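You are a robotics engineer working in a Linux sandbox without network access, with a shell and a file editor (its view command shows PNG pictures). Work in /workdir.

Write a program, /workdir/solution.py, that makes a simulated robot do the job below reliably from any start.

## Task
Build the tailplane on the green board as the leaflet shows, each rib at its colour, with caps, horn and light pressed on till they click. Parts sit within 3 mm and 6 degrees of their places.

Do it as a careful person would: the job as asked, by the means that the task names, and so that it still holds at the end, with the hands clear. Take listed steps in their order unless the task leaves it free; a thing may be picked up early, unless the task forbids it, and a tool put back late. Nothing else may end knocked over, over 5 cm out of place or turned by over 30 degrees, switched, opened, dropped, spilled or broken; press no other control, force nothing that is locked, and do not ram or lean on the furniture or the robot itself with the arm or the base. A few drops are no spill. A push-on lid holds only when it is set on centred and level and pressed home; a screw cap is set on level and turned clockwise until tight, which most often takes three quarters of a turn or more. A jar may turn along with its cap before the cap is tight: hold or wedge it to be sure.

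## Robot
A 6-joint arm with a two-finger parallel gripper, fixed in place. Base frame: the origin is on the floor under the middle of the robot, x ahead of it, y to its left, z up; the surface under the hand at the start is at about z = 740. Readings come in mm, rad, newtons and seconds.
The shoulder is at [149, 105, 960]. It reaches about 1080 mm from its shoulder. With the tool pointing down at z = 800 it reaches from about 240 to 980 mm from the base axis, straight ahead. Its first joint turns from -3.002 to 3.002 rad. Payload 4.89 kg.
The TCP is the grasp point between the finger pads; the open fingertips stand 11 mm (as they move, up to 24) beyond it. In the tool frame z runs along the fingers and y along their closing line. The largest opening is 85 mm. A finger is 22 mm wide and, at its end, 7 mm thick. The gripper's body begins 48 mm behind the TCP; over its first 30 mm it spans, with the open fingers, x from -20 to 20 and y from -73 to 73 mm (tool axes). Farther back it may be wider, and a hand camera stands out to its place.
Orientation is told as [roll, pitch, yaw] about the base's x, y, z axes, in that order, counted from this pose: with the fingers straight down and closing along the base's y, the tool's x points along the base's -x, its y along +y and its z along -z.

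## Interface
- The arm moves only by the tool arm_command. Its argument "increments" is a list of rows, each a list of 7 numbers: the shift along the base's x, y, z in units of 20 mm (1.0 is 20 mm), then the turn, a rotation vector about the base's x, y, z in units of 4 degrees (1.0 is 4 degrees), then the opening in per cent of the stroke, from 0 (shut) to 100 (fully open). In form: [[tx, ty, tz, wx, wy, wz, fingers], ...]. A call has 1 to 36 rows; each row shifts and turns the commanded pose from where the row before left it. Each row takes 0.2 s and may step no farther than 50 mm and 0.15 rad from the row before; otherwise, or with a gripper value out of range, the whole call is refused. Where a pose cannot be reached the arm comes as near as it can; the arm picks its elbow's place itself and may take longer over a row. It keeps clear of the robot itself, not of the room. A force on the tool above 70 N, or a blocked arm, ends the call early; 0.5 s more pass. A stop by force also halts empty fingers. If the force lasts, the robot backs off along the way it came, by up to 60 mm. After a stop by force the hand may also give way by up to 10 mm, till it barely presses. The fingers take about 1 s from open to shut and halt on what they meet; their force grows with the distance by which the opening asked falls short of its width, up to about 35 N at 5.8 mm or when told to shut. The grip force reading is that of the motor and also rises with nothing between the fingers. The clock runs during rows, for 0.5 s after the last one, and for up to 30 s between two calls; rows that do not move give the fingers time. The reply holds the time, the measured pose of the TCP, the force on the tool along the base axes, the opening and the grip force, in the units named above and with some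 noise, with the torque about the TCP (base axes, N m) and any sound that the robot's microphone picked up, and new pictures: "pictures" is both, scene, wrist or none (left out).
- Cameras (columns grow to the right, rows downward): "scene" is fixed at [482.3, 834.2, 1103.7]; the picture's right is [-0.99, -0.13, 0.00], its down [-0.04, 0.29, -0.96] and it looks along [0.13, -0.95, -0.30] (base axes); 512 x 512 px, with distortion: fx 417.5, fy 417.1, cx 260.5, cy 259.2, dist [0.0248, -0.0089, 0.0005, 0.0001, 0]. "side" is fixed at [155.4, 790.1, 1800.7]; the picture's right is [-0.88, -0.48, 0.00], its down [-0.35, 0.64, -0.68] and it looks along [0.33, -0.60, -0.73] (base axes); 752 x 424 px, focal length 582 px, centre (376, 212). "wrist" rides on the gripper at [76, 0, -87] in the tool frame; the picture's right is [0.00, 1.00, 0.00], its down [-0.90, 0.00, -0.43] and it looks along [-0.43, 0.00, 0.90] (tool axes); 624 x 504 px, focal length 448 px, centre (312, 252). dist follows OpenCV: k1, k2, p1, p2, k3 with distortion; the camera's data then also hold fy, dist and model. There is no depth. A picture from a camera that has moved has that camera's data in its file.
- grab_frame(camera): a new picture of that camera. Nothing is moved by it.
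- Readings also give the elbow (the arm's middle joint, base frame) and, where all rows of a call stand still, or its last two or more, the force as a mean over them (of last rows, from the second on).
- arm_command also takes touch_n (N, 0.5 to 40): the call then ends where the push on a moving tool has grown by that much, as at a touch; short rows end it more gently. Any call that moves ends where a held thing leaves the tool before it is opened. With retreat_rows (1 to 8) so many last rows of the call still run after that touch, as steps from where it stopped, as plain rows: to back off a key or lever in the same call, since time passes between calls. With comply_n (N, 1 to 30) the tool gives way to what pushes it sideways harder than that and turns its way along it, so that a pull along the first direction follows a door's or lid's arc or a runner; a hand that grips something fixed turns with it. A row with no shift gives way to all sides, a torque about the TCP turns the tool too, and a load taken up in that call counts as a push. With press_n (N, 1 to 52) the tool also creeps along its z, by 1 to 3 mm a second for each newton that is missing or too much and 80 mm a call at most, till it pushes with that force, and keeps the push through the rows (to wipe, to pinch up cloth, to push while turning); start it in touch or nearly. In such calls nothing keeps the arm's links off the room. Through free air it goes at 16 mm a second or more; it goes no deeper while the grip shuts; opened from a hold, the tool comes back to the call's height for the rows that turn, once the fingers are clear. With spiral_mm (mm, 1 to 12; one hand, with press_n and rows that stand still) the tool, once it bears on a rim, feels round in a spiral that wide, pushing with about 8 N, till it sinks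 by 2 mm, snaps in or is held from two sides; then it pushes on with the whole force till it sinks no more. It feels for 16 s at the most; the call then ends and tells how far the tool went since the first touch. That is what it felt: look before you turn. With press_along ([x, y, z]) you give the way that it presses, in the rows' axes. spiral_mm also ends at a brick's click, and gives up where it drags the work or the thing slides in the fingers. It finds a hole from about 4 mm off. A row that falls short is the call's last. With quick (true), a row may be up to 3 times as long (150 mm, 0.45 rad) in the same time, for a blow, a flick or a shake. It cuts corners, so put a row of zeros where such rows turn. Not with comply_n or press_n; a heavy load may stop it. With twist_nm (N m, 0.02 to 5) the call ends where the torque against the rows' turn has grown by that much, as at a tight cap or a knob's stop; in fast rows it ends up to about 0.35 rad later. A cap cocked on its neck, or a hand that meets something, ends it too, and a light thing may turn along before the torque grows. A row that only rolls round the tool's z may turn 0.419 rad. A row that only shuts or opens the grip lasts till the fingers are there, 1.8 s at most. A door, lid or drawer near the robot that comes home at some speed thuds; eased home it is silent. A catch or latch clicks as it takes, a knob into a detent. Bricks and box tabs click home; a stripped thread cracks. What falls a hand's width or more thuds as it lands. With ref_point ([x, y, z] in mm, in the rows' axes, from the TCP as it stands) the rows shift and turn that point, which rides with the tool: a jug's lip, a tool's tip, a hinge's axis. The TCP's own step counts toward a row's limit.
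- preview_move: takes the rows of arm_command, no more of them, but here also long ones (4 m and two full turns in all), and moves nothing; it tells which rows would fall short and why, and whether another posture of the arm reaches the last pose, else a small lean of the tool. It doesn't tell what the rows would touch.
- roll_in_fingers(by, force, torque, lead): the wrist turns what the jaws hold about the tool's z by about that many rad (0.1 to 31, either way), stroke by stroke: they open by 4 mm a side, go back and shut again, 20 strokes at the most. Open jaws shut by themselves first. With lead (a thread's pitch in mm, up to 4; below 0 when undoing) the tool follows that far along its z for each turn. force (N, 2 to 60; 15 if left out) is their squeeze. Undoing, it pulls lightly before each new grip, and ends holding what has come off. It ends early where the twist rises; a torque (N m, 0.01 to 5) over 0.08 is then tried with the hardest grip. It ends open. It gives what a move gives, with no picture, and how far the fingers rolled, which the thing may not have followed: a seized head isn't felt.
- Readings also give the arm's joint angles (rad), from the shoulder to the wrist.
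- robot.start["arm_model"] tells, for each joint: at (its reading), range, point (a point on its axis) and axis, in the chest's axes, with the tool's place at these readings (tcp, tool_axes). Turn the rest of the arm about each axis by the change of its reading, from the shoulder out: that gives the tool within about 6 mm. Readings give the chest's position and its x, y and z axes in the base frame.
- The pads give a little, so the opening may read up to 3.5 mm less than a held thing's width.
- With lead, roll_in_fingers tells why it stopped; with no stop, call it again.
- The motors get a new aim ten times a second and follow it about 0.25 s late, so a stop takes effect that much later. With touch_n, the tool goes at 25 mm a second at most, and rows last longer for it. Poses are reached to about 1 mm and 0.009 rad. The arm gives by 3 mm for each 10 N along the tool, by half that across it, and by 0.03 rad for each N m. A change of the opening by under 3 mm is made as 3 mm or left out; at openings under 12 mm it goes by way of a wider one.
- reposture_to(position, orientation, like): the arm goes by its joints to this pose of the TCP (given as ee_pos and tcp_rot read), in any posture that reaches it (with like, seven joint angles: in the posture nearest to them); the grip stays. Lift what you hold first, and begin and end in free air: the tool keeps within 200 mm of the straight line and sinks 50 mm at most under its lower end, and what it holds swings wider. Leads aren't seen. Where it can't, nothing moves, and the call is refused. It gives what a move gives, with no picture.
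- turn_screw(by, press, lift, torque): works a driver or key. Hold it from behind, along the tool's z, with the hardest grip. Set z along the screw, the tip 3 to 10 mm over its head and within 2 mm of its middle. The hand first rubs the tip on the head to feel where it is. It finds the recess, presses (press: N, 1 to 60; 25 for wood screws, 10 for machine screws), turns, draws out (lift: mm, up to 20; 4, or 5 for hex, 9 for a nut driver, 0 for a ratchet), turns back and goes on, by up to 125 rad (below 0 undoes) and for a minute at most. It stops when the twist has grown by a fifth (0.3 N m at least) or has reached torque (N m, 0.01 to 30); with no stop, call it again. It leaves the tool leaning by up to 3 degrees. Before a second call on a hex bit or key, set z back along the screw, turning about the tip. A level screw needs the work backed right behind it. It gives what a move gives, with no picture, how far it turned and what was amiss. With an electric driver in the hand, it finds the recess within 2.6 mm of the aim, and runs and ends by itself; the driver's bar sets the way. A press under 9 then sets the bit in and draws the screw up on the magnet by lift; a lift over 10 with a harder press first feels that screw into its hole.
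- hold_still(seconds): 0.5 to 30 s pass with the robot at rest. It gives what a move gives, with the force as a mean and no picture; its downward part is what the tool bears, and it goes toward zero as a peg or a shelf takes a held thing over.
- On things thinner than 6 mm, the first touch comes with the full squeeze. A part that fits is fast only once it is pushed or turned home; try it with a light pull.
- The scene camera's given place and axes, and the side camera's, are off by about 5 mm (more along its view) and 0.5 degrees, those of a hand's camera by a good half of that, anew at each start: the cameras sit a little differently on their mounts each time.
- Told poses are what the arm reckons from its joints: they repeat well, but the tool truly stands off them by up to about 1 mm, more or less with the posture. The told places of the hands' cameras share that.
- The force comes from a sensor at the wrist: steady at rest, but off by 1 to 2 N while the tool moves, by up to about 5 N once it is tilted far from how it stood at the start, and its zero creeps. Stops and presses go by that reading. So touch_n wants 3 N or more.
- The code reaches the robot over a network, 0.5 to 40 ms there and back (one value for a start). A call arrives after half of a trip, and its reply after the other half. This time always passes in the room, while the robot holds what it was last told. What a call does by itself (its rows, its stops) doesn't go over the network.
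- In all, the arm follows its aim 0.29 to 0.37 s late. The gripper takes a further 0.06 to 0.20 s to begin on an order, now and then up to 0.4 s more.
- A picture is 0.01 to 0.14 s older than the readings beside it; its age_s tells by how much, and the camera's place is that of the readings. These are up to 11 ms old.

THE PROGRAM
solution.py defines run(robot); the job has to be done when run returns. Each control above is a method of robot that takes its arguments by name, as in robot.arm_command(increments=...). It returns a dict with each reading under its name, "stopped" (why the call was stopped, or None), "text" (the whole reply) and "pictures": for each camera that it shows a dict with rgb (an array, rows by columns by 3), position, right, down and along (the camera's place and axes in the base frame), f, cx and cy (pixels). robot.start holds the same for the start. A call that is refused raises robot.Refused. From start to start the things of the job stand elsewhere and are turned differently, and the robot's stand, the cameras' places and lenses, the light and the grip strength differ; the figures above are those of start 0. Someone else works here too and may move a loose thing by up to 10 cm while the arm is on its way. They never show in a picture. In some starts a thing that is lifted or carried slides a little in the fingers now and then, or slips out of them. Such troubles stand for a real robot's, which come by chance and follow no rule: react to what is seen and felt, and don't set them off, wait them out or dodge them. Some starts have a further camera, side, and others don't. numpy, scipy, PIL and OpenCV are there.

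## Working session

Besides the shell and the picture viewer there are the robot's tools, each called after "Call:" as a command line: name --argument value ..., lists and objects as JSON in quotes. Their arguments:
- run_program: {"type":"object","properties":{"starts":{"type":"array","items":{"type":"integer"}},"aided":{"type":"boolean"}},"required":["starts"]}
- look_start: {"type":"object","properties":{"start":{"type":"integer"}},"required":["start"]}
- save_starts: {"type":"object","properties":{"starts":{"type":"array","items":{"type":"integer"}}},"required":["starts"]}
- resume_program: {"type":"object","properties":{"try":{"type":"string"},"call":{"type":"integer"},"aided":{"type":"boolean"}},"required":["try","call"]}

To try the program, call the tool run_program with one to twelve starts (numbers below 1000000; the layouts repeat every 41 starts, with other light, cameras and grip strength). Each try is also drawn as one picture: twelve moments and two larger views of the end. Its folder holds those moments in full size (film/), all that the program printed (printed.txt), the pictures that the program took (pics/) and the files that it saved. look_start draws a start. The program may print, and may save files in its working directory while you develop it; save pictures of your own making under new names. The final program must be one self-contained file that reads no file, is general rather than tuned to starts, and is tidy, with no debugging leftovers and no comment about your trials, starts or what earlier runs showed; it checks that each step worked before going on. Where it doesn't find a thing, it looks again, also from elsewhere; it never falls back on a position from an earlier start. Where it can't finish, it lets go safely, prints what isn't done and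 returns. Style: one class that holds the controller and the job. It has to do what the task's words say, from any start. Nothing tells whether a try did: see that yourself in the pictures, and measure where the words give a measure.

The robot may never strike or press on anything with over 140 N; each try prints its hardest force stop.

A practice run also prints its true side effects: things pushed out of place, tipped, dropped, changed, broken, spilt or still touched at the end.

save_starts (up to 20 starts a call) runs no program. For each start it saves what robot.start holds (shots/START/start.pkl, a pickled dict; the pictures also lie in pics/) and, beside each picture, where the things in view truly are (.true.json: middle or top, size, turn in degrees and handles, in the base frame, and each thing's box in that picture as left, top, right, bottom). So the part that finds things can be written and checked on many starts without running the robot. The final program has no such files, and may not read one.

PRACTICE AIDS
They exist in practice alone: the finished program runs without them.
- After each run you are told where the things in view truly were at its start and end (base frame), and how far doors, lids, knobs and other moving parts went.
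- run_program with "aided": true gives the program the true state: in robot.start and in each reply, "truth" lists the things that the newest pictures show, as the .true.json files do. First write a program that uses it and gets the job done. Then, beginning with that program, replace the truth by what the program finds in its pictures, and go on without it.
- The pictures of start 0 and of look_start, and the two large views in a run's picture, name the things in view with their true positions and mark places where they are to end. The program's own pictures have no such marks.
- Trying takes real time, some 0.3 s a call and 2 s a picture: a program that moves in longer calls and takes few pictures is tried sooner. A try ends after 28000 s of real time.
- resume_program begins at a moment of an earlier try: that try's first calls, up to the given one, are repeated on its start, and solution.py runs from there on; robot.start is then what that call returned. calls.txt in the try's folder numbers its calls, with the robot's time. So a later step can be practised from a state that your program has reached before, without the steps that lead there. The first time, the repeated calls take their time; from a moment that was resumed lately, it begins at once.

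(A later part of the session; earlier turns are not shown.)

```bash
cd /workdir; cat src/e_parts.py src/f_find.py src/g_plan.py
```

```text
# ---------------------------------------------------------------- the parts

@dataclass(eq=False)
class Thing:
    name: str
    shape: Shape
    pose: np.ndarray = None


@dataclass(frozen=True)
class Grip:
    """Two opposite faces of a part, across one of its axes.

    face gives their ranges along the two other axes, the lower axis first.  Along the first of
    these, best is where the pads should lie, and landmarks are where something shows how far a
    long part has slid.
    """
    axis: int
    span: tuple
    face: tuple
    best: float = 0.0
    cost: float = 0.0
    landmarks: tuple = ()

    @property
    def width(self):
        return self.span[1] - self.span[0]

    @functools.lru_cache(maxsize=None)
    def holds(self, shape):
        """Tool poses in the part's frame with enough of the pads on the faces, and their costs."""
        closing, plane = np.eye(3)[self.axis], np.delete(np.eye(3), self.axis, 0)
        low, high = np.array(self.face, float).T
        centre = np.array([np.clip(self.best, low[0], high[0]), high[1]])
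        spots = [centre[i] + step * np.arange(np.ceil((low[i] - 14 - centre[i]) / step), (high[i] + 14 - centre[i]) / step)
                 for i, step in enumerate((np.clip((high[0] - low[0]) / 10, 2, 5), 1.5))]
        tips = np.array(list(itertools.product(*spots)))
        pad = np.mgrid[-10:11:2, -23:0:2].reshape(2, -1).T
        ample = min(330, 0.9 * np.minimum(high - low, 22).prod())
        beyond = np.abs(shape.skin @ closing - np.mean(self.span)) - self.width / 2
        juts = np.unique(np.round(shape.skin[(beyond > 0.8) & (beyond < 8)] @ plane.T), axis=0)
        poses, costs = [], []
        for angle in np.radians(np.arange(0, 360, 10)):
            across, along = np.array([[np.cos(angle), np.sin(angle)], [np.sin(angle), -np.cos(angle)]])
            points = tips[:, None] + pad @ np.array([across, along])
            cover = ramp(np.minimum(points - low, high - points), -1, 1).prod(-1)
            share = np.minimum(4 * cover.sum(1) / ample, 1)
            s, t = np.moveaxis((juts - tips[:, None]) @ np.c_[across, along], -1, 0)
            keep = (share > 0.33) & ~np.any((np.abs(s) < 12.2) & (t < 1.2), axis=1)
            contact = np.einsum("ij,ijk->ik", cover[keep], points[keep]) / cover[keep].sum(1)[:, None]
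            cost = (self.cost + 14 * (1 - share[keep]) ** 2 + 0.04 * np.abs(contact[:, 0] - self.best)
                    + np.abs((contact - tips[keep]) @ np.c_[across, along]) @ (0.3, 0.02))
            for side in (closing, -closing):
                rot = np.c_[np.cross(side, along @ plane), side, along @ plane]
                tool = np.tile(pose(rot=rot), (len(cost), 1, 1))
                tool[:, :3, 3] = (tips[keep] - fingertip(self.width) * along) @ plane + closing * np.mean(self.span)
                marks = np.c_[self.landmarks, [high[1]] * len(self.landmarks)] @ plane
                ahead = (marks - tool[:, None, :3, 3]) @ rot[:, 0]
                unseen = len(marks) > 0 and ~np.any((ahead > 28) & (ahead < 75), axis=1)
                poses.append(tool)
                costs.append(cost + 12 * unseen)
        return np.vstack(poses), np.concatenate(costs)


@dataclass(eq=False)
class Part(Thing):
    """A part with its seat, and with what it takes to get it there.

    entry is how high above its seat it first meets anything, and drop from how high it may be let
    slide home; homes are its poses in holders; turns leave it unchanged; crown is where it is
    pressed; carrier is the part that it is pressed on to.
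    """
    step: int = 0
    seat: np.ndarray = None
    grips: tuple = ()
    entry: float = 0.0
    drop: float = 0.0
    homes: tuple = ()
    turns: tuple = (0,)
    crown: tuple = None
    carrier: "Part" = None
    placed: bool = False
    last_at: np.ndarray = None

    @property
    def target(self):
        """The seat, where its carrier has really come to lie."""
        return self.seat if self.carrier is None else self.carrier.pose @ inv(self.carrier.seat) @ self.seat

    def lose(self, last_pose):
        self.pose, self.placed, self.last_at = None, False, apply(last_pose, self.shape.middle)

    def rests(self):
        """The different poses in which it can lie on the bench, upright first."""
        rests = []
        for axis, degrees in ((X, 0), (X, 90), (X, -90), (X, 180), (Y, 90), (Y, -90)):
            rest = resting(self.shape, turn(axis, degrees))
            heights = np.percentile(apply(rest, self.shape.skin)[:, 2] - BENCH_Z, [20, 40, 60, 80, 100])
            alike = any(np.abs(heights - h).max() < 0.6 and (len(self.turns) > 1 or rest[2, :3] @ r[2, :3] > 0.9)
                        for r, h in rests)
            if heights[-1] < 53 and not alike:
                rests.append((rest, heights))
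        return [rest for rest, _ in rests]


def resting(shape, rot):
    """The pose in which a shape comes to rest on the bench when it is laid down turned by rot."""
    centre = shape.skin.mean(0)
    planes = ConvexHull(shape.corners).equations
    planes = planes[planes[:, :3] @ rot.T[:, 2] < -0.9]
    normal = planes[np.argmax(planes @ np.r_[centre, 1]), :3]
    rot = Rotation.align_vectors([-Z], [rot @ normal])[0].as_matrix() @ rot
    return pose(Z * (BENCH_Z - (shape.corners @ rot[2]).min()), rot=rot)


def make_parts():
    """The parts in the order of the leaflet's steps."""
    both_ways, any_way = (0, 180), tuple(range(0, 360, 30))
    stands = [pose((0, y, RACK_Z)) for y in STAND_Y]
    rack = [pose((x, RACK_Y, RACK_Z), 90) for x in RACK_X]
    parts = [Part(name, spar_shape(material, y < 0), step=2, seat=pose((0, y, 0)), entry=14, homes=stands,
                  grips=[Grip(1, (-4.5, 4.5), ((-80, 80), (0, 28)))], turns=both_ways, crown=(0, 0, 28))
             for name, material, y in (("main spar", "wood", SPAR_Y), ("hinge spar", "brown", -SPAR_Y))]

    def crosspiece(name, shape, step, x, grips, **more):
        return Part(name, shape, step=step, seat=pose((x, 0, 6), 90), entry=22, grips=grips,
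                    crown=(0, 0, 34), **more)

    rib_grips = [Grip(1, (-3, 3), ((-28, 28), (0, 34)), 8)]
    parts += [crosspiece(f"{colour} rib", rib_shape(nose, colour), 3, x, rib_grips, homes=rack)
              for x, nose, colour in zip(RIB_X, RIB_NOSE, RIB_COLOURS)]
    root = crosspiece("root block", block_shape(111).done(), 4, -BLOCK_X,
                      [Grip(1, (-10, 10), ((-42, 70), (0, 34)), 20)], drop=8)
    tip = crosspiece("tip block", tip_shape(), 4, BLOCK_X, [Grip(1, (-40.7, 10), ((-16, 24), (0, 30)), 4)], drop=8)
    bracket_grips = [Grip(1, (-9, 9), ((-21, 11), (0, 18)), -14), Grip(0, (-21, 11), ((-9, 9), (6, 17)), cost=1)]
    brackets = [Part(f"{end} bracket", bracket_shape(), step=5, seat=pose((x, -SPAR_Y, 10), 90), entry=18,
                     grips=bracket_grips, drop=5, crown=(-9, 0, 18))
                for end, x in (("root", -HINGE_X), ("tip", HINGE_X))]
    elevator = Part("elevator", elevator_shape(), step=6, seat=pose((0, HINGE_Y, 16)), entry=22,
                    grips=[Grip(1, (-25.4, 23), ((-35, 60), (0, 12)), landmarks=(SOCKET[0], HINGE_X))], crown=(0, 0, 12))
    parts += [root, tip, *brackets, elevator]
    parts += [Part(bracket.name.replace("bracket", "cap"), dome_shape(7.9, 15.5, 6, "black"), step=7,
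                   seat=pose((bracket.seat[0, 3], HINGE_Y, 28)), entry=10, turns=any_way, carrier=bracket,
                   grips=[Grip(1, (-7.9, 7.9), ((-2, 2), (0, 10)))], crown=(0, 0, 15.5)) for bracket in brackets]
    stringer = Shape().box((-140, 140), (-5, 5), (0, 10), "wood").done()
    parts += [Part(f"{side} stringer", stringer, step=8, seat=pose((0, y, 30)), entry=10, turns=both_ways,
                   grips=[Grip(1, (-5, 5), ((-120, 120), (0, 10)), landmarks=(-140, 140))], crown=(0, 0, 10))
              for side, y in (("front", SPAR_Y), ("rear", -SPAR_Y))]
    rod = Shape().lathe([(6, -139), (6, 139)], "orange", (0, 6), axis=0).done()
    slope = heading((RIB_X[-1] - RIB_X[0], RIB_NOSE[-1] - RIB_NOSE[0]))
    parts.append(Part("leading edge rod", rod, step=9, seat=pose((0, np.mean(RIB_NOSE), 14), slope), entry=16,
                      turns=both_ways, homes=[pose((*CRADLE, RACK_Z), 90)], crown=(0, 0, 12),
                      grips=[Grip(1, (-6, 6), ((-120, 120), (3, 9)), landmarks=(-139, 139))]))
    parts.append(Part("light", dome_shape(8.8, 19, 6, "green"), step=10, seat=tip.seat @ pose((*LAMP_PIN, 30)),
                      entry=10, turns=any_way, carrier=tip, crown=(0, 0, 19),
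                      grips=[Grip(1, (-8.8, 8.8), ((-2, 2), (0, 13)))]))
    horn_grips = [Grip(1, (-3, 3), ((-8, 8), (4, 30))),
                  Grip(0, (-11.9, 11.9), ((-8.8, 8.8), (0, 3.7)), cost=3),
                  Grip(0, (-7.3, 7.3), ((-4.8, 4.8), (-9.4, 0)), cost=4),
                  Grip(0, (-6.8, 6.8), ((-3, 3), (20, 25)), cost=9)]
    parts.append(Part("horn", horn_shape(), step=10, seat=elevator.seat @ pose((*SOCKET, 12), 90), entry=9.5,
                      turns=both_ways, homes=[pose(HOLDER, 90)], carrier=elevator, crown=(0, 0, 30.5),
                      grips=horn_grips, drop=5))
    return parts


# ---------------------------------------------------------------- finding things

def grey_gains(colours):
    """Gains that make the nearly grey ones among some colours grey."""
    colours = np.vstack([colours[np.linalg.norm(tones(colours)[:, 1:], axis=1) < 0.25], [[128] * 3]]) + 1.0
    return 1 / np.median(colours / colours.mean(1, keepdims=True), axis=0)


def bench_colours(view):
    x, y, _ = np.moveaxis(view.ground(BENCH_Z), -1, 0)
    return view.rgb[(np.abs(x) < 450) & (y > -245) & (y < 170) & ((np.abs(x) > 220) | (y < -125)) & ~view.hand]


def spot_board(views, shoulder):
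    """The likeliest pose of the board within the arm's reach, and how much of it looks green."""
    cell = 6.0
    xs, ys = (at + np.arange(-1200, 1201, cell) for at in shoulder[:2])
    total, weights = np.zeros((len(ys), len(xs))), 1e-9
    for view in views:
        green = ramp(-view.tones[..., 1], 0.08, 0.16) * ramp(view.tones[..., 2], -0.3, -0.15)
        flat, weight = view.flatten(np.float32(green), xs, ys, 0.0)
        total, weights = total + flat * (weight > 0), weights + (weight > 0)
    evidence = np.float32(total / weights - 0.3 * (weights > 0.5))
    within = np.abs(np.hypot(xs - shoulder[0], ys[:, None] - shoulder[1]) - 700) < 300
    best = (-np.inf, None)
    for yaw in range(0, 180, 3):
        stamp = np.zeros((91, 91), np.uint8)
        corners = np.array(oblong((-205, 205), (-117, 117))) @ turn(Z, yaw)[:2, :2].T / cell + 45
        cv2.fillPoly(stamp, [np.round(corners * 16).astype(np.int32)], 1, shift=4)
        ring = cv2.dilate(stamp, np.ones((7, 7))) - stamp
        score = within * cv2.filter2D(evidence, -1, np.float32(stamp - 1.0 * ring) / stamp.sum(),
                                      borderType=cv2.BORDER_CONSTANT)
        row, col = np.unravel_index(score.argmax(), score.shape)
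        if score[row, col] > best[0]:
            best = score[row, col], pose((xs[col], ys[row], 0), yaw)
    score, found = best
    if apply(inv(found), shoulder)[1] > 0:
        found = found @ pose(yaw=180)
    return found, score / 0.7


def stamp(shape, place, size, cell):
    """The materials of a shape as seen from straight above, round the origin."""
    image = np.full((size, size), BENCH, np.uint8)
    faces = [(apply(place, corners), material) for corners, normal, material in shape.faces
             if normal @ place[2, :3] > 0.05]
    for corners, material in sorted(faces, key=lambda face: face[0][:, 2].max()):
        outline = np.round((corners[:, :2] / cell + size // 2) * 16).astype(np.int32)
        cv2.fillPoly(image, [outline], material, shift=4)
    return image


def guesses(shape, rest, period, scenes, window, count):
    """The poses within a window of the bench in which a resting shape best covers its colours."""
    cell = 2.0
    xs, ys = (np.arange(*limits, cell) for limits in window)
    rest = shifted(rest, -apply(rest, shape.middle) * (1, 1, 0))
    skin = apply(rest, shape.skin)
    radius = np.hypot(*skin[:, :2].T).max()
    size = 2 * int(radius / cell) + 11
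    shares = np.bincount(stamp(shape, rest, size, cell).ravel(), minlength=len(MATERIALS))
    shares[BENCH] = 0
    evidence = {}
    for material in np.flatnonzero(shares > 0.1 * shares.sum()):
        flats = [view.flatten(view.likeness(MATERIALS[material]) * (canvas.material <= BOARD), xs, ys,
                              min(np.percentile(skin[:, 2], 70), skin[:, 2].min() + 30))
                 for view, canvas in scenes]
        evidence[material] = sum(f * w for f, w in flats) / (sum(w for _, w in flats) + 1e-3)
    best, best_yaw = np.zeros((2, len(ys), len(xs)), np.float32)
    for yaw in np.arange(0, period, 3 if radius > 100 else 6 if radius > 30 else 15):
        image = stamp(shape, pose(yaw=yaw) @ rest, size, cell)
        body = np.uint8(image != BENCH)
        ring = cv2.dilate(body, np.ones((9, 9))) - cv2.dilate(body, np.ones((3, 3)))
        score = sum(cv2.filter2D(seen, -1, np.float32((image == m) / body.sum() - 0.7 * ring / ring.sum()),
                                 borderType=cv2.BORDER_CONSTANT) for m, seen in evidence.items())
        best_yaw[score > best] = yaw
        best = np.maximum(best, score)
    found, floor = [], max(0.1, 0.5 * best.max())
    while len(found) < count and best.max() > floor:
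        row, col = np.unravel_index(best.argmax(), best.shape)
        found.append(pose((xs[col], ys[row], 0), best_yaw[row, col]) @ rest)
        cv2.circle(best, (int(col), int(row)), int(np.clip(0.2 * radius, 12, 40) / cell), 0, -1)
    return found


@dataclass
class Sighting:
    """A pose of a shape with the shares of its edges and colours that the pictures bear out."""
    pose: np.ndarray
    support: float = 0.0
    colour: float = 0.0

    @property
    def merit(self):
        return self.support * np.sqrt(self.colour)


def colour_share(outlines):
    """How well the worst matched of a shape's main materials shows where it should."""
    seen = {}
    for outline in outlines:
        canvas, view = outline.canvas, outline.view
        own = (canvas.owner == SELF) & ~view.hand
        for material in set(np.unique(canvas.material[own])) - {BOARD, STEEL, HOLE}:
            inner = cv2.erode(np.uint8(own & (canvas.material == material)), np.ones((2, 2))) > 0
            seen.setdefault(material, []).append(view.likeness(MATERIALS[material])[inner])
    seen = [np.concatenate(values) for values in seen.values()]
    return min([min(1.0, values.mean() / 0.6) for values in seen if len(values) > 20], default=0.0)


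def sight(shape, guess, scenes, shift, spin, sigma=(5, 5, 0.3, 0.1, 0.1, 5), most=4, tilt=False):
    """Refines a guess, within a shift and a spin about the vertical, in the views that show it best."""
    marks = apply(guess, shape.points[::max(1, len(shape.points) // 60)])
    worth = np.array([sample(np.float32(~view.hand), view.project(marks)[None])[0]
                      / np.linalg.norm(view.camera[:3, 3] - marks, axis=1) for view, _ in scenes])
    chosen = []
    while len(chosen) < most and worth.max() > 1e-4:
        chosen.append(worth.sum(1).argmax())
        worth[:, worth[chosen[-1]] > 0] *= 0.3
        worth[chosen[-1]] = 0
    scenes = [scenes[i] for i in chosen]
    if not scenes:
        return Sighting(guess)
    long_side = guess[:3, 0] if abs(guess[2, 0]) < 0.7 else guess[:3, 2]
    pivot = pose(apply(guess, shape.middle), heading(long_side))
    local = inv(pivot) @ guess
    ranges = {0: shift, 2: 4, 4: 800 / (shape.length + 40)} if tilt else {0: shift, 1: shift, 5: spin}
    match = align(shape, scenes, lambda x, view: inv(view.camera) @ pivot @ twist(x) @ local, sigma,
                  {key: size for key, size in ranges.items() if size})
    return Sighting(pivot @ twist(match.x) @ local, match.support, colour_share(match.outlines))


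def search(part, rests, scenes, window=(BENCH_X, BENCH_Y)):
    """The best sighting of a part that lies in one of some resting poses."""
    length, sightings = part.shape.length, []
    for rest in rests:
        period = 360 / len(part.turns) if rest[2, 2] > 0.9 else 360
        for guess in guesses(part.shape, rest, period, scenes, window, 3):
            pivot = pose(apply(guess, part.shape.middle))
            flips = (0, 180) if period == 360 else (0,)
            sightings += [sight(part.shape, pivot @ pose(yaw=flip) @ inv(pivot) @ guess, scenes,
                                5 + 0.03 * length, 0 if period < 90 else 3 + 300 / length) for flip in flips]
    return max(sightings, key=lambda s: s.merit, default=Sighting(None))


def spot_leaflet(shape, scenes):
    """The leaflet behind the board, found by the white margin along its lower edge."""
    margin = Shape().box((-210, 210), (-4, 4), (0, 1), "white").done()
    found = guesses(margin, pose(Z * BENCH_Z), 180, scenes, (BENCH_X, (125, BENCH_Y[1])), 2)
    found = [g @ pose(yaw=0 if g[0, 0] > 0 else 180) @ pose(-7 * Y) for g in found]
    return max((sight(shape, g, scenes, 14, 3, most=5) for g in found),
               key=lambda s: s.support, default=Sighting(None))


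# ---------------------------------------------------------------- planning a grasp

GAPS = np.array([1.0, 1.5, 2.0, 3.0, 4.0])
GAP_COSTS = np.array([5.0, 3.5, 2.2, 0.7, 0.0])
PICK_MARGINS = {7.0: 0.0, 4.5: 0.4, 2.7: 0.8}
SKEW_MARGINS = {16.0: 0.0, 11.0: 2.0}
RELEASE_MARGINS = {4.2: 0.0, 1.6: 0.6}


class Relief:
    """The heights of the things round a spot, grown by each of GAPS."""
    CELL = 0.5

    def __init__(self, points, low, high):
        self.low, self.size = np.float32(low[:2]), np.ceil((high - low)[:2] / self.CELL).astype(int)
        cells = np.round((points[:, :2] - self.low) / self.CELL).astype(int)
        inside = np.all((cells >= 0) & (cells < self.size), axis=1)
        heights = np.full(self.size, BENCH_Z, np.float32)
        np.maximum.at(heights, tuple(cells[inside].T), points[inside, 2].astype(np.float32))
        heights = cv2.morphologyEx(heights, cv2.MORPH_CLOSE, np.ones((9, 9)))
        discs = [cv2.getStructuringElement(cv2.MORPH_ELLIPSE, (2 * int(gap / self.CELL) + 1,) * 2) for gap in GAPS]
        self.top = heights.max() + GAPS[-1]
        self.grown = [cv2.dilate(heights, disc).ravel() + np.float32(0.5 + 0.55 * gap) for disc, gap in zip(discs, GAPS)]

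    def spare(self, tools, opening):
        """For each tool pose and each gap, how far the hand could sink and still keep that gap."""
        tools, points = np.float32(tools), hand_points(opening)
        z = tools[:, 2, :3] @ points.T + tools[:, 2, 3:]
        near = z.min(0, initial=np.inf) < max(self.top, z.min(initial=np.inf) + 1)
        z, points = z[:, near], points[near]
        row, col = (np.clip(((tools[:, i, :3] @ points.T + (tools[:, i, 3:] - self.low[i])) / self.CELL + 0.5)
                            .astype(np.int32), 0, self.size[i] - 1) for i in (0, 1))
        cells = row * self.size[1] + col
        return np.stack([(z - grown[cells]).min(1, initial=np.inf) for grown in self.grown], 1)


class Site:
    """A part's pose among the things round it, as a place for the hand to come down to.

    margins gives the cost of each gap between the open fingers and the part; drop is the greatest
    height from which the part may be let go.
    """

    def __init__(self, shape, place, points, shoulder, margins, drop=0.0):
        self.shoulder, self.margins, self.drops = shoulder, margins, np.arange(0, drop + 0.1, 1.0)
        own = apply(place, shape.skin)
        window = own.min(0) - 200, own.max(0) + 200
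        self.tall = points[points[:, 2] > 70]
        self.others = Relief(points, *window)
        self.everything = self.others if margins is RELEASE_MARGINS else Relief(np.vstack([points, own]), *window)

    def rough_costs(self, tools, width):
        """The costs of a stack of tool poses as far as they don't depend on the things round about."""
        costs = np.full(tools.shape[:-2], np.inf)
        upright = (tools[..., 2, 2] < -0.3) & (np.abs(tools[..., 2, 1]) < 0.6)
        tools = tools[upright]
        lowest = (tools[:, 2, :3] @ hand_corners(width).T).min(1) + tools[:, 2, 3] + self.drops[-1]
        lifted = tools.copy()
        lifted[:, 2, 3] += 100
        posture = Posture(tools, self.shoulder)
        possible = posture.reachable & Posture(lifted, self.shoulder).reachable & (lowest > BENCH_Z + 1.2)
        leaning = np.degrees(np.arccos(np.minimum(-tools[:, 2, 2], 1)))
        costs[upright] = np.where(possible, 0.08 * leaning + 0.001 * leaning ** 2 + 0.004 * np.abs(posture.roll)
                                  + 4 * ramp(np.abs(posture.roll), 158, LAST_JOINT_LIMIT), np.inf)
        return costs

    def stances(self, tools, width):
        """For each tool pose, the least cost for want of room, and the opening and drop that give it."""
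        table = np.full((len(tools), len(self.margins), len(self.drops)), np.inf)
        shut = self.others.spare(tools, width)
        some = shut[:, 1] + self.drops[-1] > 0
        openings = np.minimum(width + 2 * np.array(list(self.margins)), FULL_OPENING)
        for i, (opening, cost) in enumerate(zip(openings, self.margins.values())):
            deep = tools[some] @ pose(Z * max(0, fingertip(width) - fingertip(opening)))
            spare = np.minimum(shut[some], self.everything.spare(deep, opening))
            table[some, i] = (np.where(spare[..., None] + self.drops > 0, GAP_COSTS[:, None], np.inf).min(1)
                              + cost + 0.5 * self.drops)
        table = table.reshape(len(tools), table[:1].size)
        margin, drop = np.divmod(table.argmin(1), len(self.drops))
        return table.min(1), openings[margin], self.drops[drop]

    def choose(self, tools, rough, width, limits):
        """For each row of tool poses, the cost, column and opening of the best one below the row's limit."""
        worth = rough < limits[:, None]
        costs, openings = np.full((2, *rough.shape), np.inf)
        if worth.any():
            costs[worth], openings[worth], _ = self.stances(tools[worth], width)
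        best = np.arange(len(rough)), (costs + rough).argmin(1)
        return (costs + rough)[best], best[1], openings[best]

    def admits(self, tool):
        posture = Posture(tool, self.shoulder)
        return posture.reachable and arm_gap(posture, self.tall) >= 0


@dataclass
class Plan:
    """A carry: hold is the tool's pose in the part's frame, grasp the same before the fingers shut."""
    cost: float = np.inf
    grip: Grip = None
    hold: np.ndarray = None
    grasp: np.ndarray = None
    opening: float = FULL_OPENING
    goal: np.ndarray = None


def plan_carry(part, start, goal, points, shoulder, skewed=False, limit=60.0):
    """The cheapest way to take a part from one pose to another in a single grasp.

    A skewed grasp lets the fingers turn the part as they shut, which reaches farther.
    """
    source = Site(part.shape, start, points, shoulder, SKEW_MARGINS if skewed else PICK_MARGINS)
    target = Site(part.shape, goal, points, shoulder, RELEASE_MARGINS, part.drop if goal[2, 3] > -9 else 0)
    turns = np.array([pose(yaw=yaw) for yaw in part.turns])
    angles = list(itertools.product((-20, -10, 0, 10, 20), (-20, 0, 20))) if skewed else [(0, 0)]
    best = Plan(limit)
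    for grip in part.grips:
        holds, costs = grip.holds(part.shape)
        pads = pose(Z * (fingertip(grip.width) - 5))
        skews = np.array([pads @ twist((0, 0, 0, tip, 0, spin)) @ inv(pads) for tip, spin in angles])
        places = goal @ turns @ holds[:, None]
        place_costs = target.rough_costs(places, grip.width)
        useful = costs + place_costs.min(1) < best.cost
        holds, costs, places, place_costs = (a[useful] for a in (holds, costs, places, place_costs))
        grasps = (turns[:, None] @ holds[:, None, None] @ skews).reshape(len(holds), len(turns) * len(skews), 4, 4)
        pick_costs = (source.rough_costs(start @ grasps, grip.width)
                      + np.tile(0.2 * np.linalg.norm(angles, axis=1), len(turns)))
        bounds = costs + pick_costs.min(1) + place_costs.min(1)
        order = np.argsort(bounds)
        for batch in np.array_split(order, len(order) * len(turns) // 240 + 1):
            if not len(batch) or bounds[batch[0]] > best.cost - 0.2:
                break
            left = best.cost - costs[batch]
            place, placed, _ = target.choose(places[batch], place_costs[batch], grip.width,
                                             left - pick_costs[batch].min(1))
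            pick, picked, opening = source.choose(start @ grasps[batch], pick_costs[batch], grip.width, left - place)
            totals = costs[batch] + place + pick
            for k in np.argsort(totals):
                if totals[k] >= best.cost:
                    break
                i, spin = batch[k], turns[picked[k] // len(skews)]
                if source.admits(start @ grasps[i, picked[k]]) and target.admits(places[i, placed[k]]):
                    best = Plan(totals[k], grip, spin @ holds[i], grasps[i, picked[k]], opening[k],
                                goal @ turns[placed[k]] @ inv(spin))
    return best if best.grip else Plan()
```

```bash
cd /workdir; sed -n 1,290p src/h_builder.py
```

```text
# ---------------------------------------------------------------- the job

SURFACE_Z = 740.0
CRUISE_Z = 80.0


class Trouble(Exception):
    """A step did not work out."""


class TailplaneBuilder:
    """Drives the arm and keeps track of the bench.  All poses in here are in the jig frame."""

    def __init__(self, robot):
        self.robot = robot
        self.jig = pose((0, 0, SURFACE_Z - BENCH_Z))
        self.clicked = False
        self.read(robot.start)
        self.aim, self.opening = self.tool, FULL_OPENING
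        self.mount = inv(self.jig @ self.tool) @ View(robot.start["pictures"]["wrist"]).told
        self.mount_error, self.gains = np.eye(4), np.ones(3)
        self.board = Thing("board", board_shape(), np.eye(4))
        self.holders = Thing("holders", holders_shape(), np.eye(4))
        self.room = Thing("room", room_shape())
        self.leaflet = Thing("leaflet", leaflet_shape())
        self.parts = make_parts()
        self.held = self.in_hand = None

    # ------------------------------------------------------------ moving

    def read(self, reply):
        self.reply = reply
        measured = pose(reply["ee_pos"], rot=Rotation.from_euler("xyz", reply["tcp_rot"]).as_matrix() @ DOWN)
        self.tool = inv(self.jig) @ measured
        self.force = self.jig[:3, :3].T @ reply["force"]
        self.clicked |= bool(re.search(r"heard:.*(snap|click)", reply["text"]))

    @property
    def shoulder(self):
        arm = self.robot.start
        return apply(inv(self.jig), np.add(arm["chest position"], arm["arm_model"]["point"][0]))

    def follow(self, path, step=40.0, **guards):
        """Moves the aim through some poses; returns why the arm stopped on the way, or None."""
        poses = [self.aim]
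        for goal in path:
            start = poses[-1]
            change = difference(start, goal)
            count = int(max(np.linalg.norm(change[:3]) / step, np.linalg.norm(change[3:]) / 7.5)) + 1
            poses += [moved(start, change * (i + 1) / count) for i in range(count)]
        for first in range(0, len(poses) - 1, 36):
            chunk = poses[first:first + 37]
            changes = [difference(self.jig @ a, self.jig @ b) for a, b in zip(chunk, chunk[1:])]
            rows = [[*c[:3] / 20, *c[3:] / 4, self.opening / FULL_OPENING * 100] for c in changes]
            self.read(self.robot.arm_command(increments=np.array(rows).tolist(), **guards))
            stopped = self.reply["stopped"]
            self.aim = chunk[-1]
            if stopped:
                self.aim = nearest_on(chunk, self.tool) if "row's line" in stopped else self.tool
            if self.held is not None and (self.reply["width"] < 1.5 or "left the tool" in (stopped or "")):
                part, self.held = self.held, None
                part.lose(self.tool @ self.in_hand)
                raise Trouble(f"the {part.name} slipped out of the fingers")
            if stopped:
                return stopped
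        return None

    def settle(self, goal, reach=0.0):
        """Goes to a pose in free air and trims the aim till points that far off are near their places."""
        for _ in range(3):
            if self.follow([goal, goal]):
                raise Trouble("the hand met something")
            error = difference(goal, self.tool)
            if np.abs(error[:3]).max() < 0.65 and np.abs(error[3:]).max() < max(0.3, np.degrees(0.6 / (reach + 35))):
                return
            self.aim = moved(self.aim, error * np.where(np.abs(error) > [1.2] * 3 + [0.6] * 3, 1, 0.6))
        self.aim = goal

    def obstacles(self, *without):
        things = [self.board, self.holders, self.room, self.leaflet, *self.parts]
        return np.vstack([apply(t.pose, t.shape.skin) for t in things
                          if t.pose is not None and t is not self.held and t not in without])

    def is_free(self, tool, points):
        """Whether arm, hand and what it holds keep well away from some points in this pose."""
        posture = Posture(tool, self.shoulder)
        if not posture.reachable or arm_gap(posture, points) < 0 or hand_gap(tool, self.opening, points) < 8:
            return False
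        if self.held is None:
            return True
        local, shape = apply(inv(tool @ self.in_hand), points), self.held.shape
        return not np.any(np.all((local > shape.low - 10) & (local < shape.high + 10), axis=1))

    def raised(self, tool, height=CRUISE_Z):
        """The pose lifted till neither the hand nor what it holds reaches below a height."""
        corners = hand_corners(min(self.opening, 11))
        if self.held is not None:
            corners = np.vstack([corners, apply(self.in_hand, self.held.shape.corners)])
        return shifted(tool, Z * max(0, height - apply(tool, corners)[:, 2].min()))

    def route(self, goal):
        """A way up, across and down that keeps clear of the tall things."""
        points = self.obstacles()
        points = points[points[:, 2] > CRUISE_Z - 12]

        def drawn_in(tool, by):
            return shifted(tool, -by * unit((tool[:3, 3] - self.shoulder) * (1, 1, 0)))

        for higher, nearer in ((0, 0), (0, 60), (60, 0), (60, 60), (0, 140), (140, 60), (140, 140), (260, 140)):
            ends = [self.raised(t) for t in (self.aim, goal)]
            ways = [self.raised(drawn_in(t, nearer), CRUISE_Z + higher) for t in ends]
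            stops = [ends[0], *ways, ends[1]] if higher or nearer else ends
            path = [t for a, b in zip(stops, stops[1:]) for t in sweep(a, b, self.shoulder)]
            if all(self.is_free(t, points) for t in path[:-1] if np.linalg.norm(
                    [(t - end)[:3, 3] for end in ends], axis=1).min() > 25):
                return ends[:1] + path + [goal]
        raise Trouble("there is no free way")

    def travel(self, goal):
        stopped = self.follow(self.route(goal) + [goal])
        if stopped:
            raise Trouble(f"the arm was stopped on its way ({stopped})")
        self.aim = self.tool

    def rise(self):
        self.follow([self.raised(self.aim)] * 2, step=25)

    def set_opening(self, opening):
        self.opening = opening
        self.follow([self.aim])

    # ------------------------------------------------------------ seeing

    def take_view(self):
        view = View(self.robot.grab_frame(camera="wrist")["pictures"]["wrist"])
        view.camera = inv(self.jig) @ view.told @ self.mount_error
        view.balance(self.gains)
        fingers = finger_shape(round(2 * self.reply["width"]) / 2)
        hand = Canvas(view).draw(fingers, inv(self.mount @ self.mount_error), HAND).owner == HAND
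        view.hand = cv2.dilate(np.uint8(hand), np.ones((5, 5))) > 0
        return view

    def look_at(self, target, distance, swing=0.0, tilt=0.0):
        """A list with a view of a point from about that distance, or none if there is no room.

        The tool is swung about the vertical and tilted outward by about the given angles.
        """
        points = self.obstacles()
        outward = heading(np.asarray(target) - self.shoulder)
        self.opening = FULL_OPENING
        for farther, tilted, swung in itertools.product((0, 70, 150), (0, 12, -12, 24), (0, 30, -30, 60)):
            rot = turn(Z, outward + swing + swung) @ turn(Y, -tilt - tilted) @ DOWN
            tool = pose(target - rot @ apply(self.mount, Z * (distance + farther)), rot=rot)
            if self.is_free(tool, points) and self.raised(tool)[2, 3] < tool[2, 3] + 1:
                with contextlib.suppress(Trouble):
                    self.travel(tool)
                    return [self.take_view()]
        return []

    def look_round(self, target, distance):
        """Views of a spot from the front and from both sides."""
        return [view for swing in (-80, 0, 80) for view in self.look_at(target, distance, swing, 5)]

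    def survey(self):
        """Views of the whole bench."""
        spots = [(x, -130) for x in (-370, -120, 130, 370)] + [(540, -20)]
        spots += [(x, 130) for x in (390, 130, -130, -370)]
        return [view for x, y in spots for view in self.look_at(np.array([x, y, BENCH_Z]), 400, tilt=-12)]

    def scenes(self, views, *without):
        """The views, each with a depth picture of all that is known to stand on the bench."""
        things = [t for t in (self.board, self.holders, self.leaflet, *self.parts)
                  if t.pose is not None and t is not self.held and t not in without]
        scenes = [(view, Canvas(view)) for view in views]
        for (view, canvas), (owner, thing) in itertools.product(scenes, enumerate(things)):
            canvas.draw(thing.shape, inv(view.camera) @ thing.pose, owner)
        return scenes

    def move_jig(self, by, views=()):
        """Moves the jig frame, while the arm and the given views stay where they are."""
        self.jig = self.jig @ by
        self.tool, self.aim = inv(by) @ self.tool, inv(by) @ self.aim
        for view in views:
            view.camera = inv(self.jig) @ view.told @ self.mount_error

    def find_board(self):
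        """Puts the jig frame roughly on the green board."""
        views = [View(picture) for picture in self.robot.start["pictures"].values()]
        for view in views:
            view.balance(grey_gains(view.rgb.reshape(-1, 3)))
        self.move_jig(np.eye(4), views)
        outward = heading(self.tool[:3, 3] - self.shoulder)
        guess, _ = spot_board(views, self.shoulder)
        targets = [guess[:3, 3]] + [self.shoulder * (1, 1, 0) + 720 * turn(Z, outward + side)[:, 0]
                                    for side in (0, -35, 35, -70, 70)]
        for target in targets:
            self.follow([self.raised(self.aim, 310)])
            views = self.look_at(target, 490)
            found, share = spot_board(views, self.shoulder)
            if share > 0.2 and np.linalg.norm(found[:3, 3] - target) > 60:
                views += self.look_at(found[:3, 3], 490)
                found, share = spot_board(views, self.shoulder)
            if share > 0.5:
                self.move_jig(found, views)
                self.gains = grey_gains(np.vstack([bench_colours(view) for view in views]))
                match = align(self.board.shape, [(v, Canvas(v)) for v in views],
                              lambda x, view: inv(view.camera) @ twist(x), (10, 10, 2, 0.1, 0.1, 3),
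                              {0: 15, 1: 15, 5: 4})
                self.move_jig(twist(match.x * (1, 1, 1, 0, 0, 1)), views)
                self.room.pose = np.eye(4)
                return views
        raise Trouble("the green board is nowhere to be seen")

    def calibrate(self, views):
        """Fits the jig frame and the wrist camera's mounting to views of the board."""
        sigma = (3, 3, 2, 0.01, 0.01, 1, 3, 3, 3, 0.4, 0.4, 0.4)
        for view in views:
            view.balance(self.gains)
        scenes = []
        for view in views:
            seen = align(self.board.shape, [(view, Canvas(view))], lambda x, v: inv(v.camera) @ twist(x),
                         (4, 4, 2, 0.3, 0.3, 1), {0: 9, 1: 9, 5: 1.5})
            scenes.append((view, inv(view.camera) @ twist(seen.x)))
        marks = self.board.shape.points[::40]

        def place(x, view):
            return inv(view.camera @ twist(x[6:])) @ twist(x[:6])

        def misses(x):
            errors = [(v.pixels(apply(place(x, v), marks)) - v.pixels(apply(seen, marks))).ravel()
                      for v, seen in scenes]
            return np.r_[np.concatenate(errors) / 5, x / sigma]

        start = least_squares(misses, np.zeros(12), loss="soft_l1", f_scale=0.5).x
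        match = align(self.board.shape, [(v, Canvas(v)) for v in views], place, sigma, start=start, rounds=5)
        self.mount_error = self.mount_error @ twist(match.x[6:])
        self.move_jig(twist(match.x[:6] * (1, 1, 1, 0, 0, 1)), views)
        return match

    def locate(self, part, views, window=(BENCH_X, BENCH_Y), anyhow=False):
        """Looks for a part in its holders, upright on the bench, lying, and if need be in any pose."""
        scenes = self.scenes(views, part)
        taken = [p.pose[:3, 3] for p in self.parts if p is not part and p.pose is not None]
        homes = [h for h in part.homes if all(np.linalg.norm(h[:3, 3] - t) > 8 for t in taken)]
        best = max((sight(part.shape, home, scenes, 3, 1.5) for home in homes),
                   key=lambda s: s.merit, default=Sighting(None))
        for rests in (part.rests[:1], part.rests[1:]):
            if best.merit < 0.5:
                found = search(part, rests, scenes, window)
                best = found if found.merit > 1.15 * best.merit else best
        part.pose = best.pose if best.merit > 0.33 else None
        return best

    def find_again(self, part):
        """Looks for a part round where it was last, then all over the bench."""
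        views = []
        if part.last_at is not None:
            x, y = part.last_at[:2]
            views = self.look_round(np.array([x, y, 0]), 240 + 0.4 * part.shape.length)
            reach = 130 + 0.5 * part.shape.length
            self.locate(part, views, ((x - reach, x + reach), (y - reach, y + reach)), True)
        if part.pose is None:
            self.locate(part, views + self.survey(), anyhow=True)
        if part.pose is None:
            raise Trouble(f"the {part.name} is nowhere to be seen")

    def confirm(self, part, view):
        """Refits a loose part in a close view, and gives it up for lost if it is not there."""
        seen = sight(part.shape, part.pose, self.scenes([view], part), 4, 0 if len(part.turns) > 2 else 3)
        if seen.merit < 0.27:
            part.lose(part.pose)
            raise Trouble(f"the {part.name} is not where it was")
        part.pose = seen.pose

    def gauge(self, view):
        """Fits the pose of the held part between the fingers, where it may have sunk or swung."""
        shape, scenes = self.held.shape, self.scenes([view])
        pads = pose(Z * (fingertip(self.reply["width"]) - 7))
        camera, local = inv(view.camera) @ self.tool @ pads, inv(pads) @ self.in_hand
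        down = -self.tool[2, :3] * (1, 0, 1)
        trials = [(0.04, 0, (0.8, 0.4, 0.5, 0.5, 0.3, 0.7), {0: 1.5})]
        trials += [(0.0, sunk, (0.8 + 3 * abs(down[0]), 0.4, 3, 0.7, 3, 0.7), {0: 1.5, 2: 2.5, 4: 4}) for sunk in (1.5, 5)]
        trials += [(-0.2, 4, (6, 0.5, 6, 1, 10, 1), {0: 12, 2: 10, 4: 20})]
        best = None
        for favour, sunk, sigma, ranges in trials:
            match = align(shape, scenes, lambda x, _: camera @ twist(x) @ local, sigma, ranges,
                          np.r_[sunk * down, 0, 0, 0], rounds=4)
            score = match.support + favour - 0.1 * max(0, -1.5 - match.x[:3] @ down)
            if best is None or score > best[0]:
                best = score, match
```

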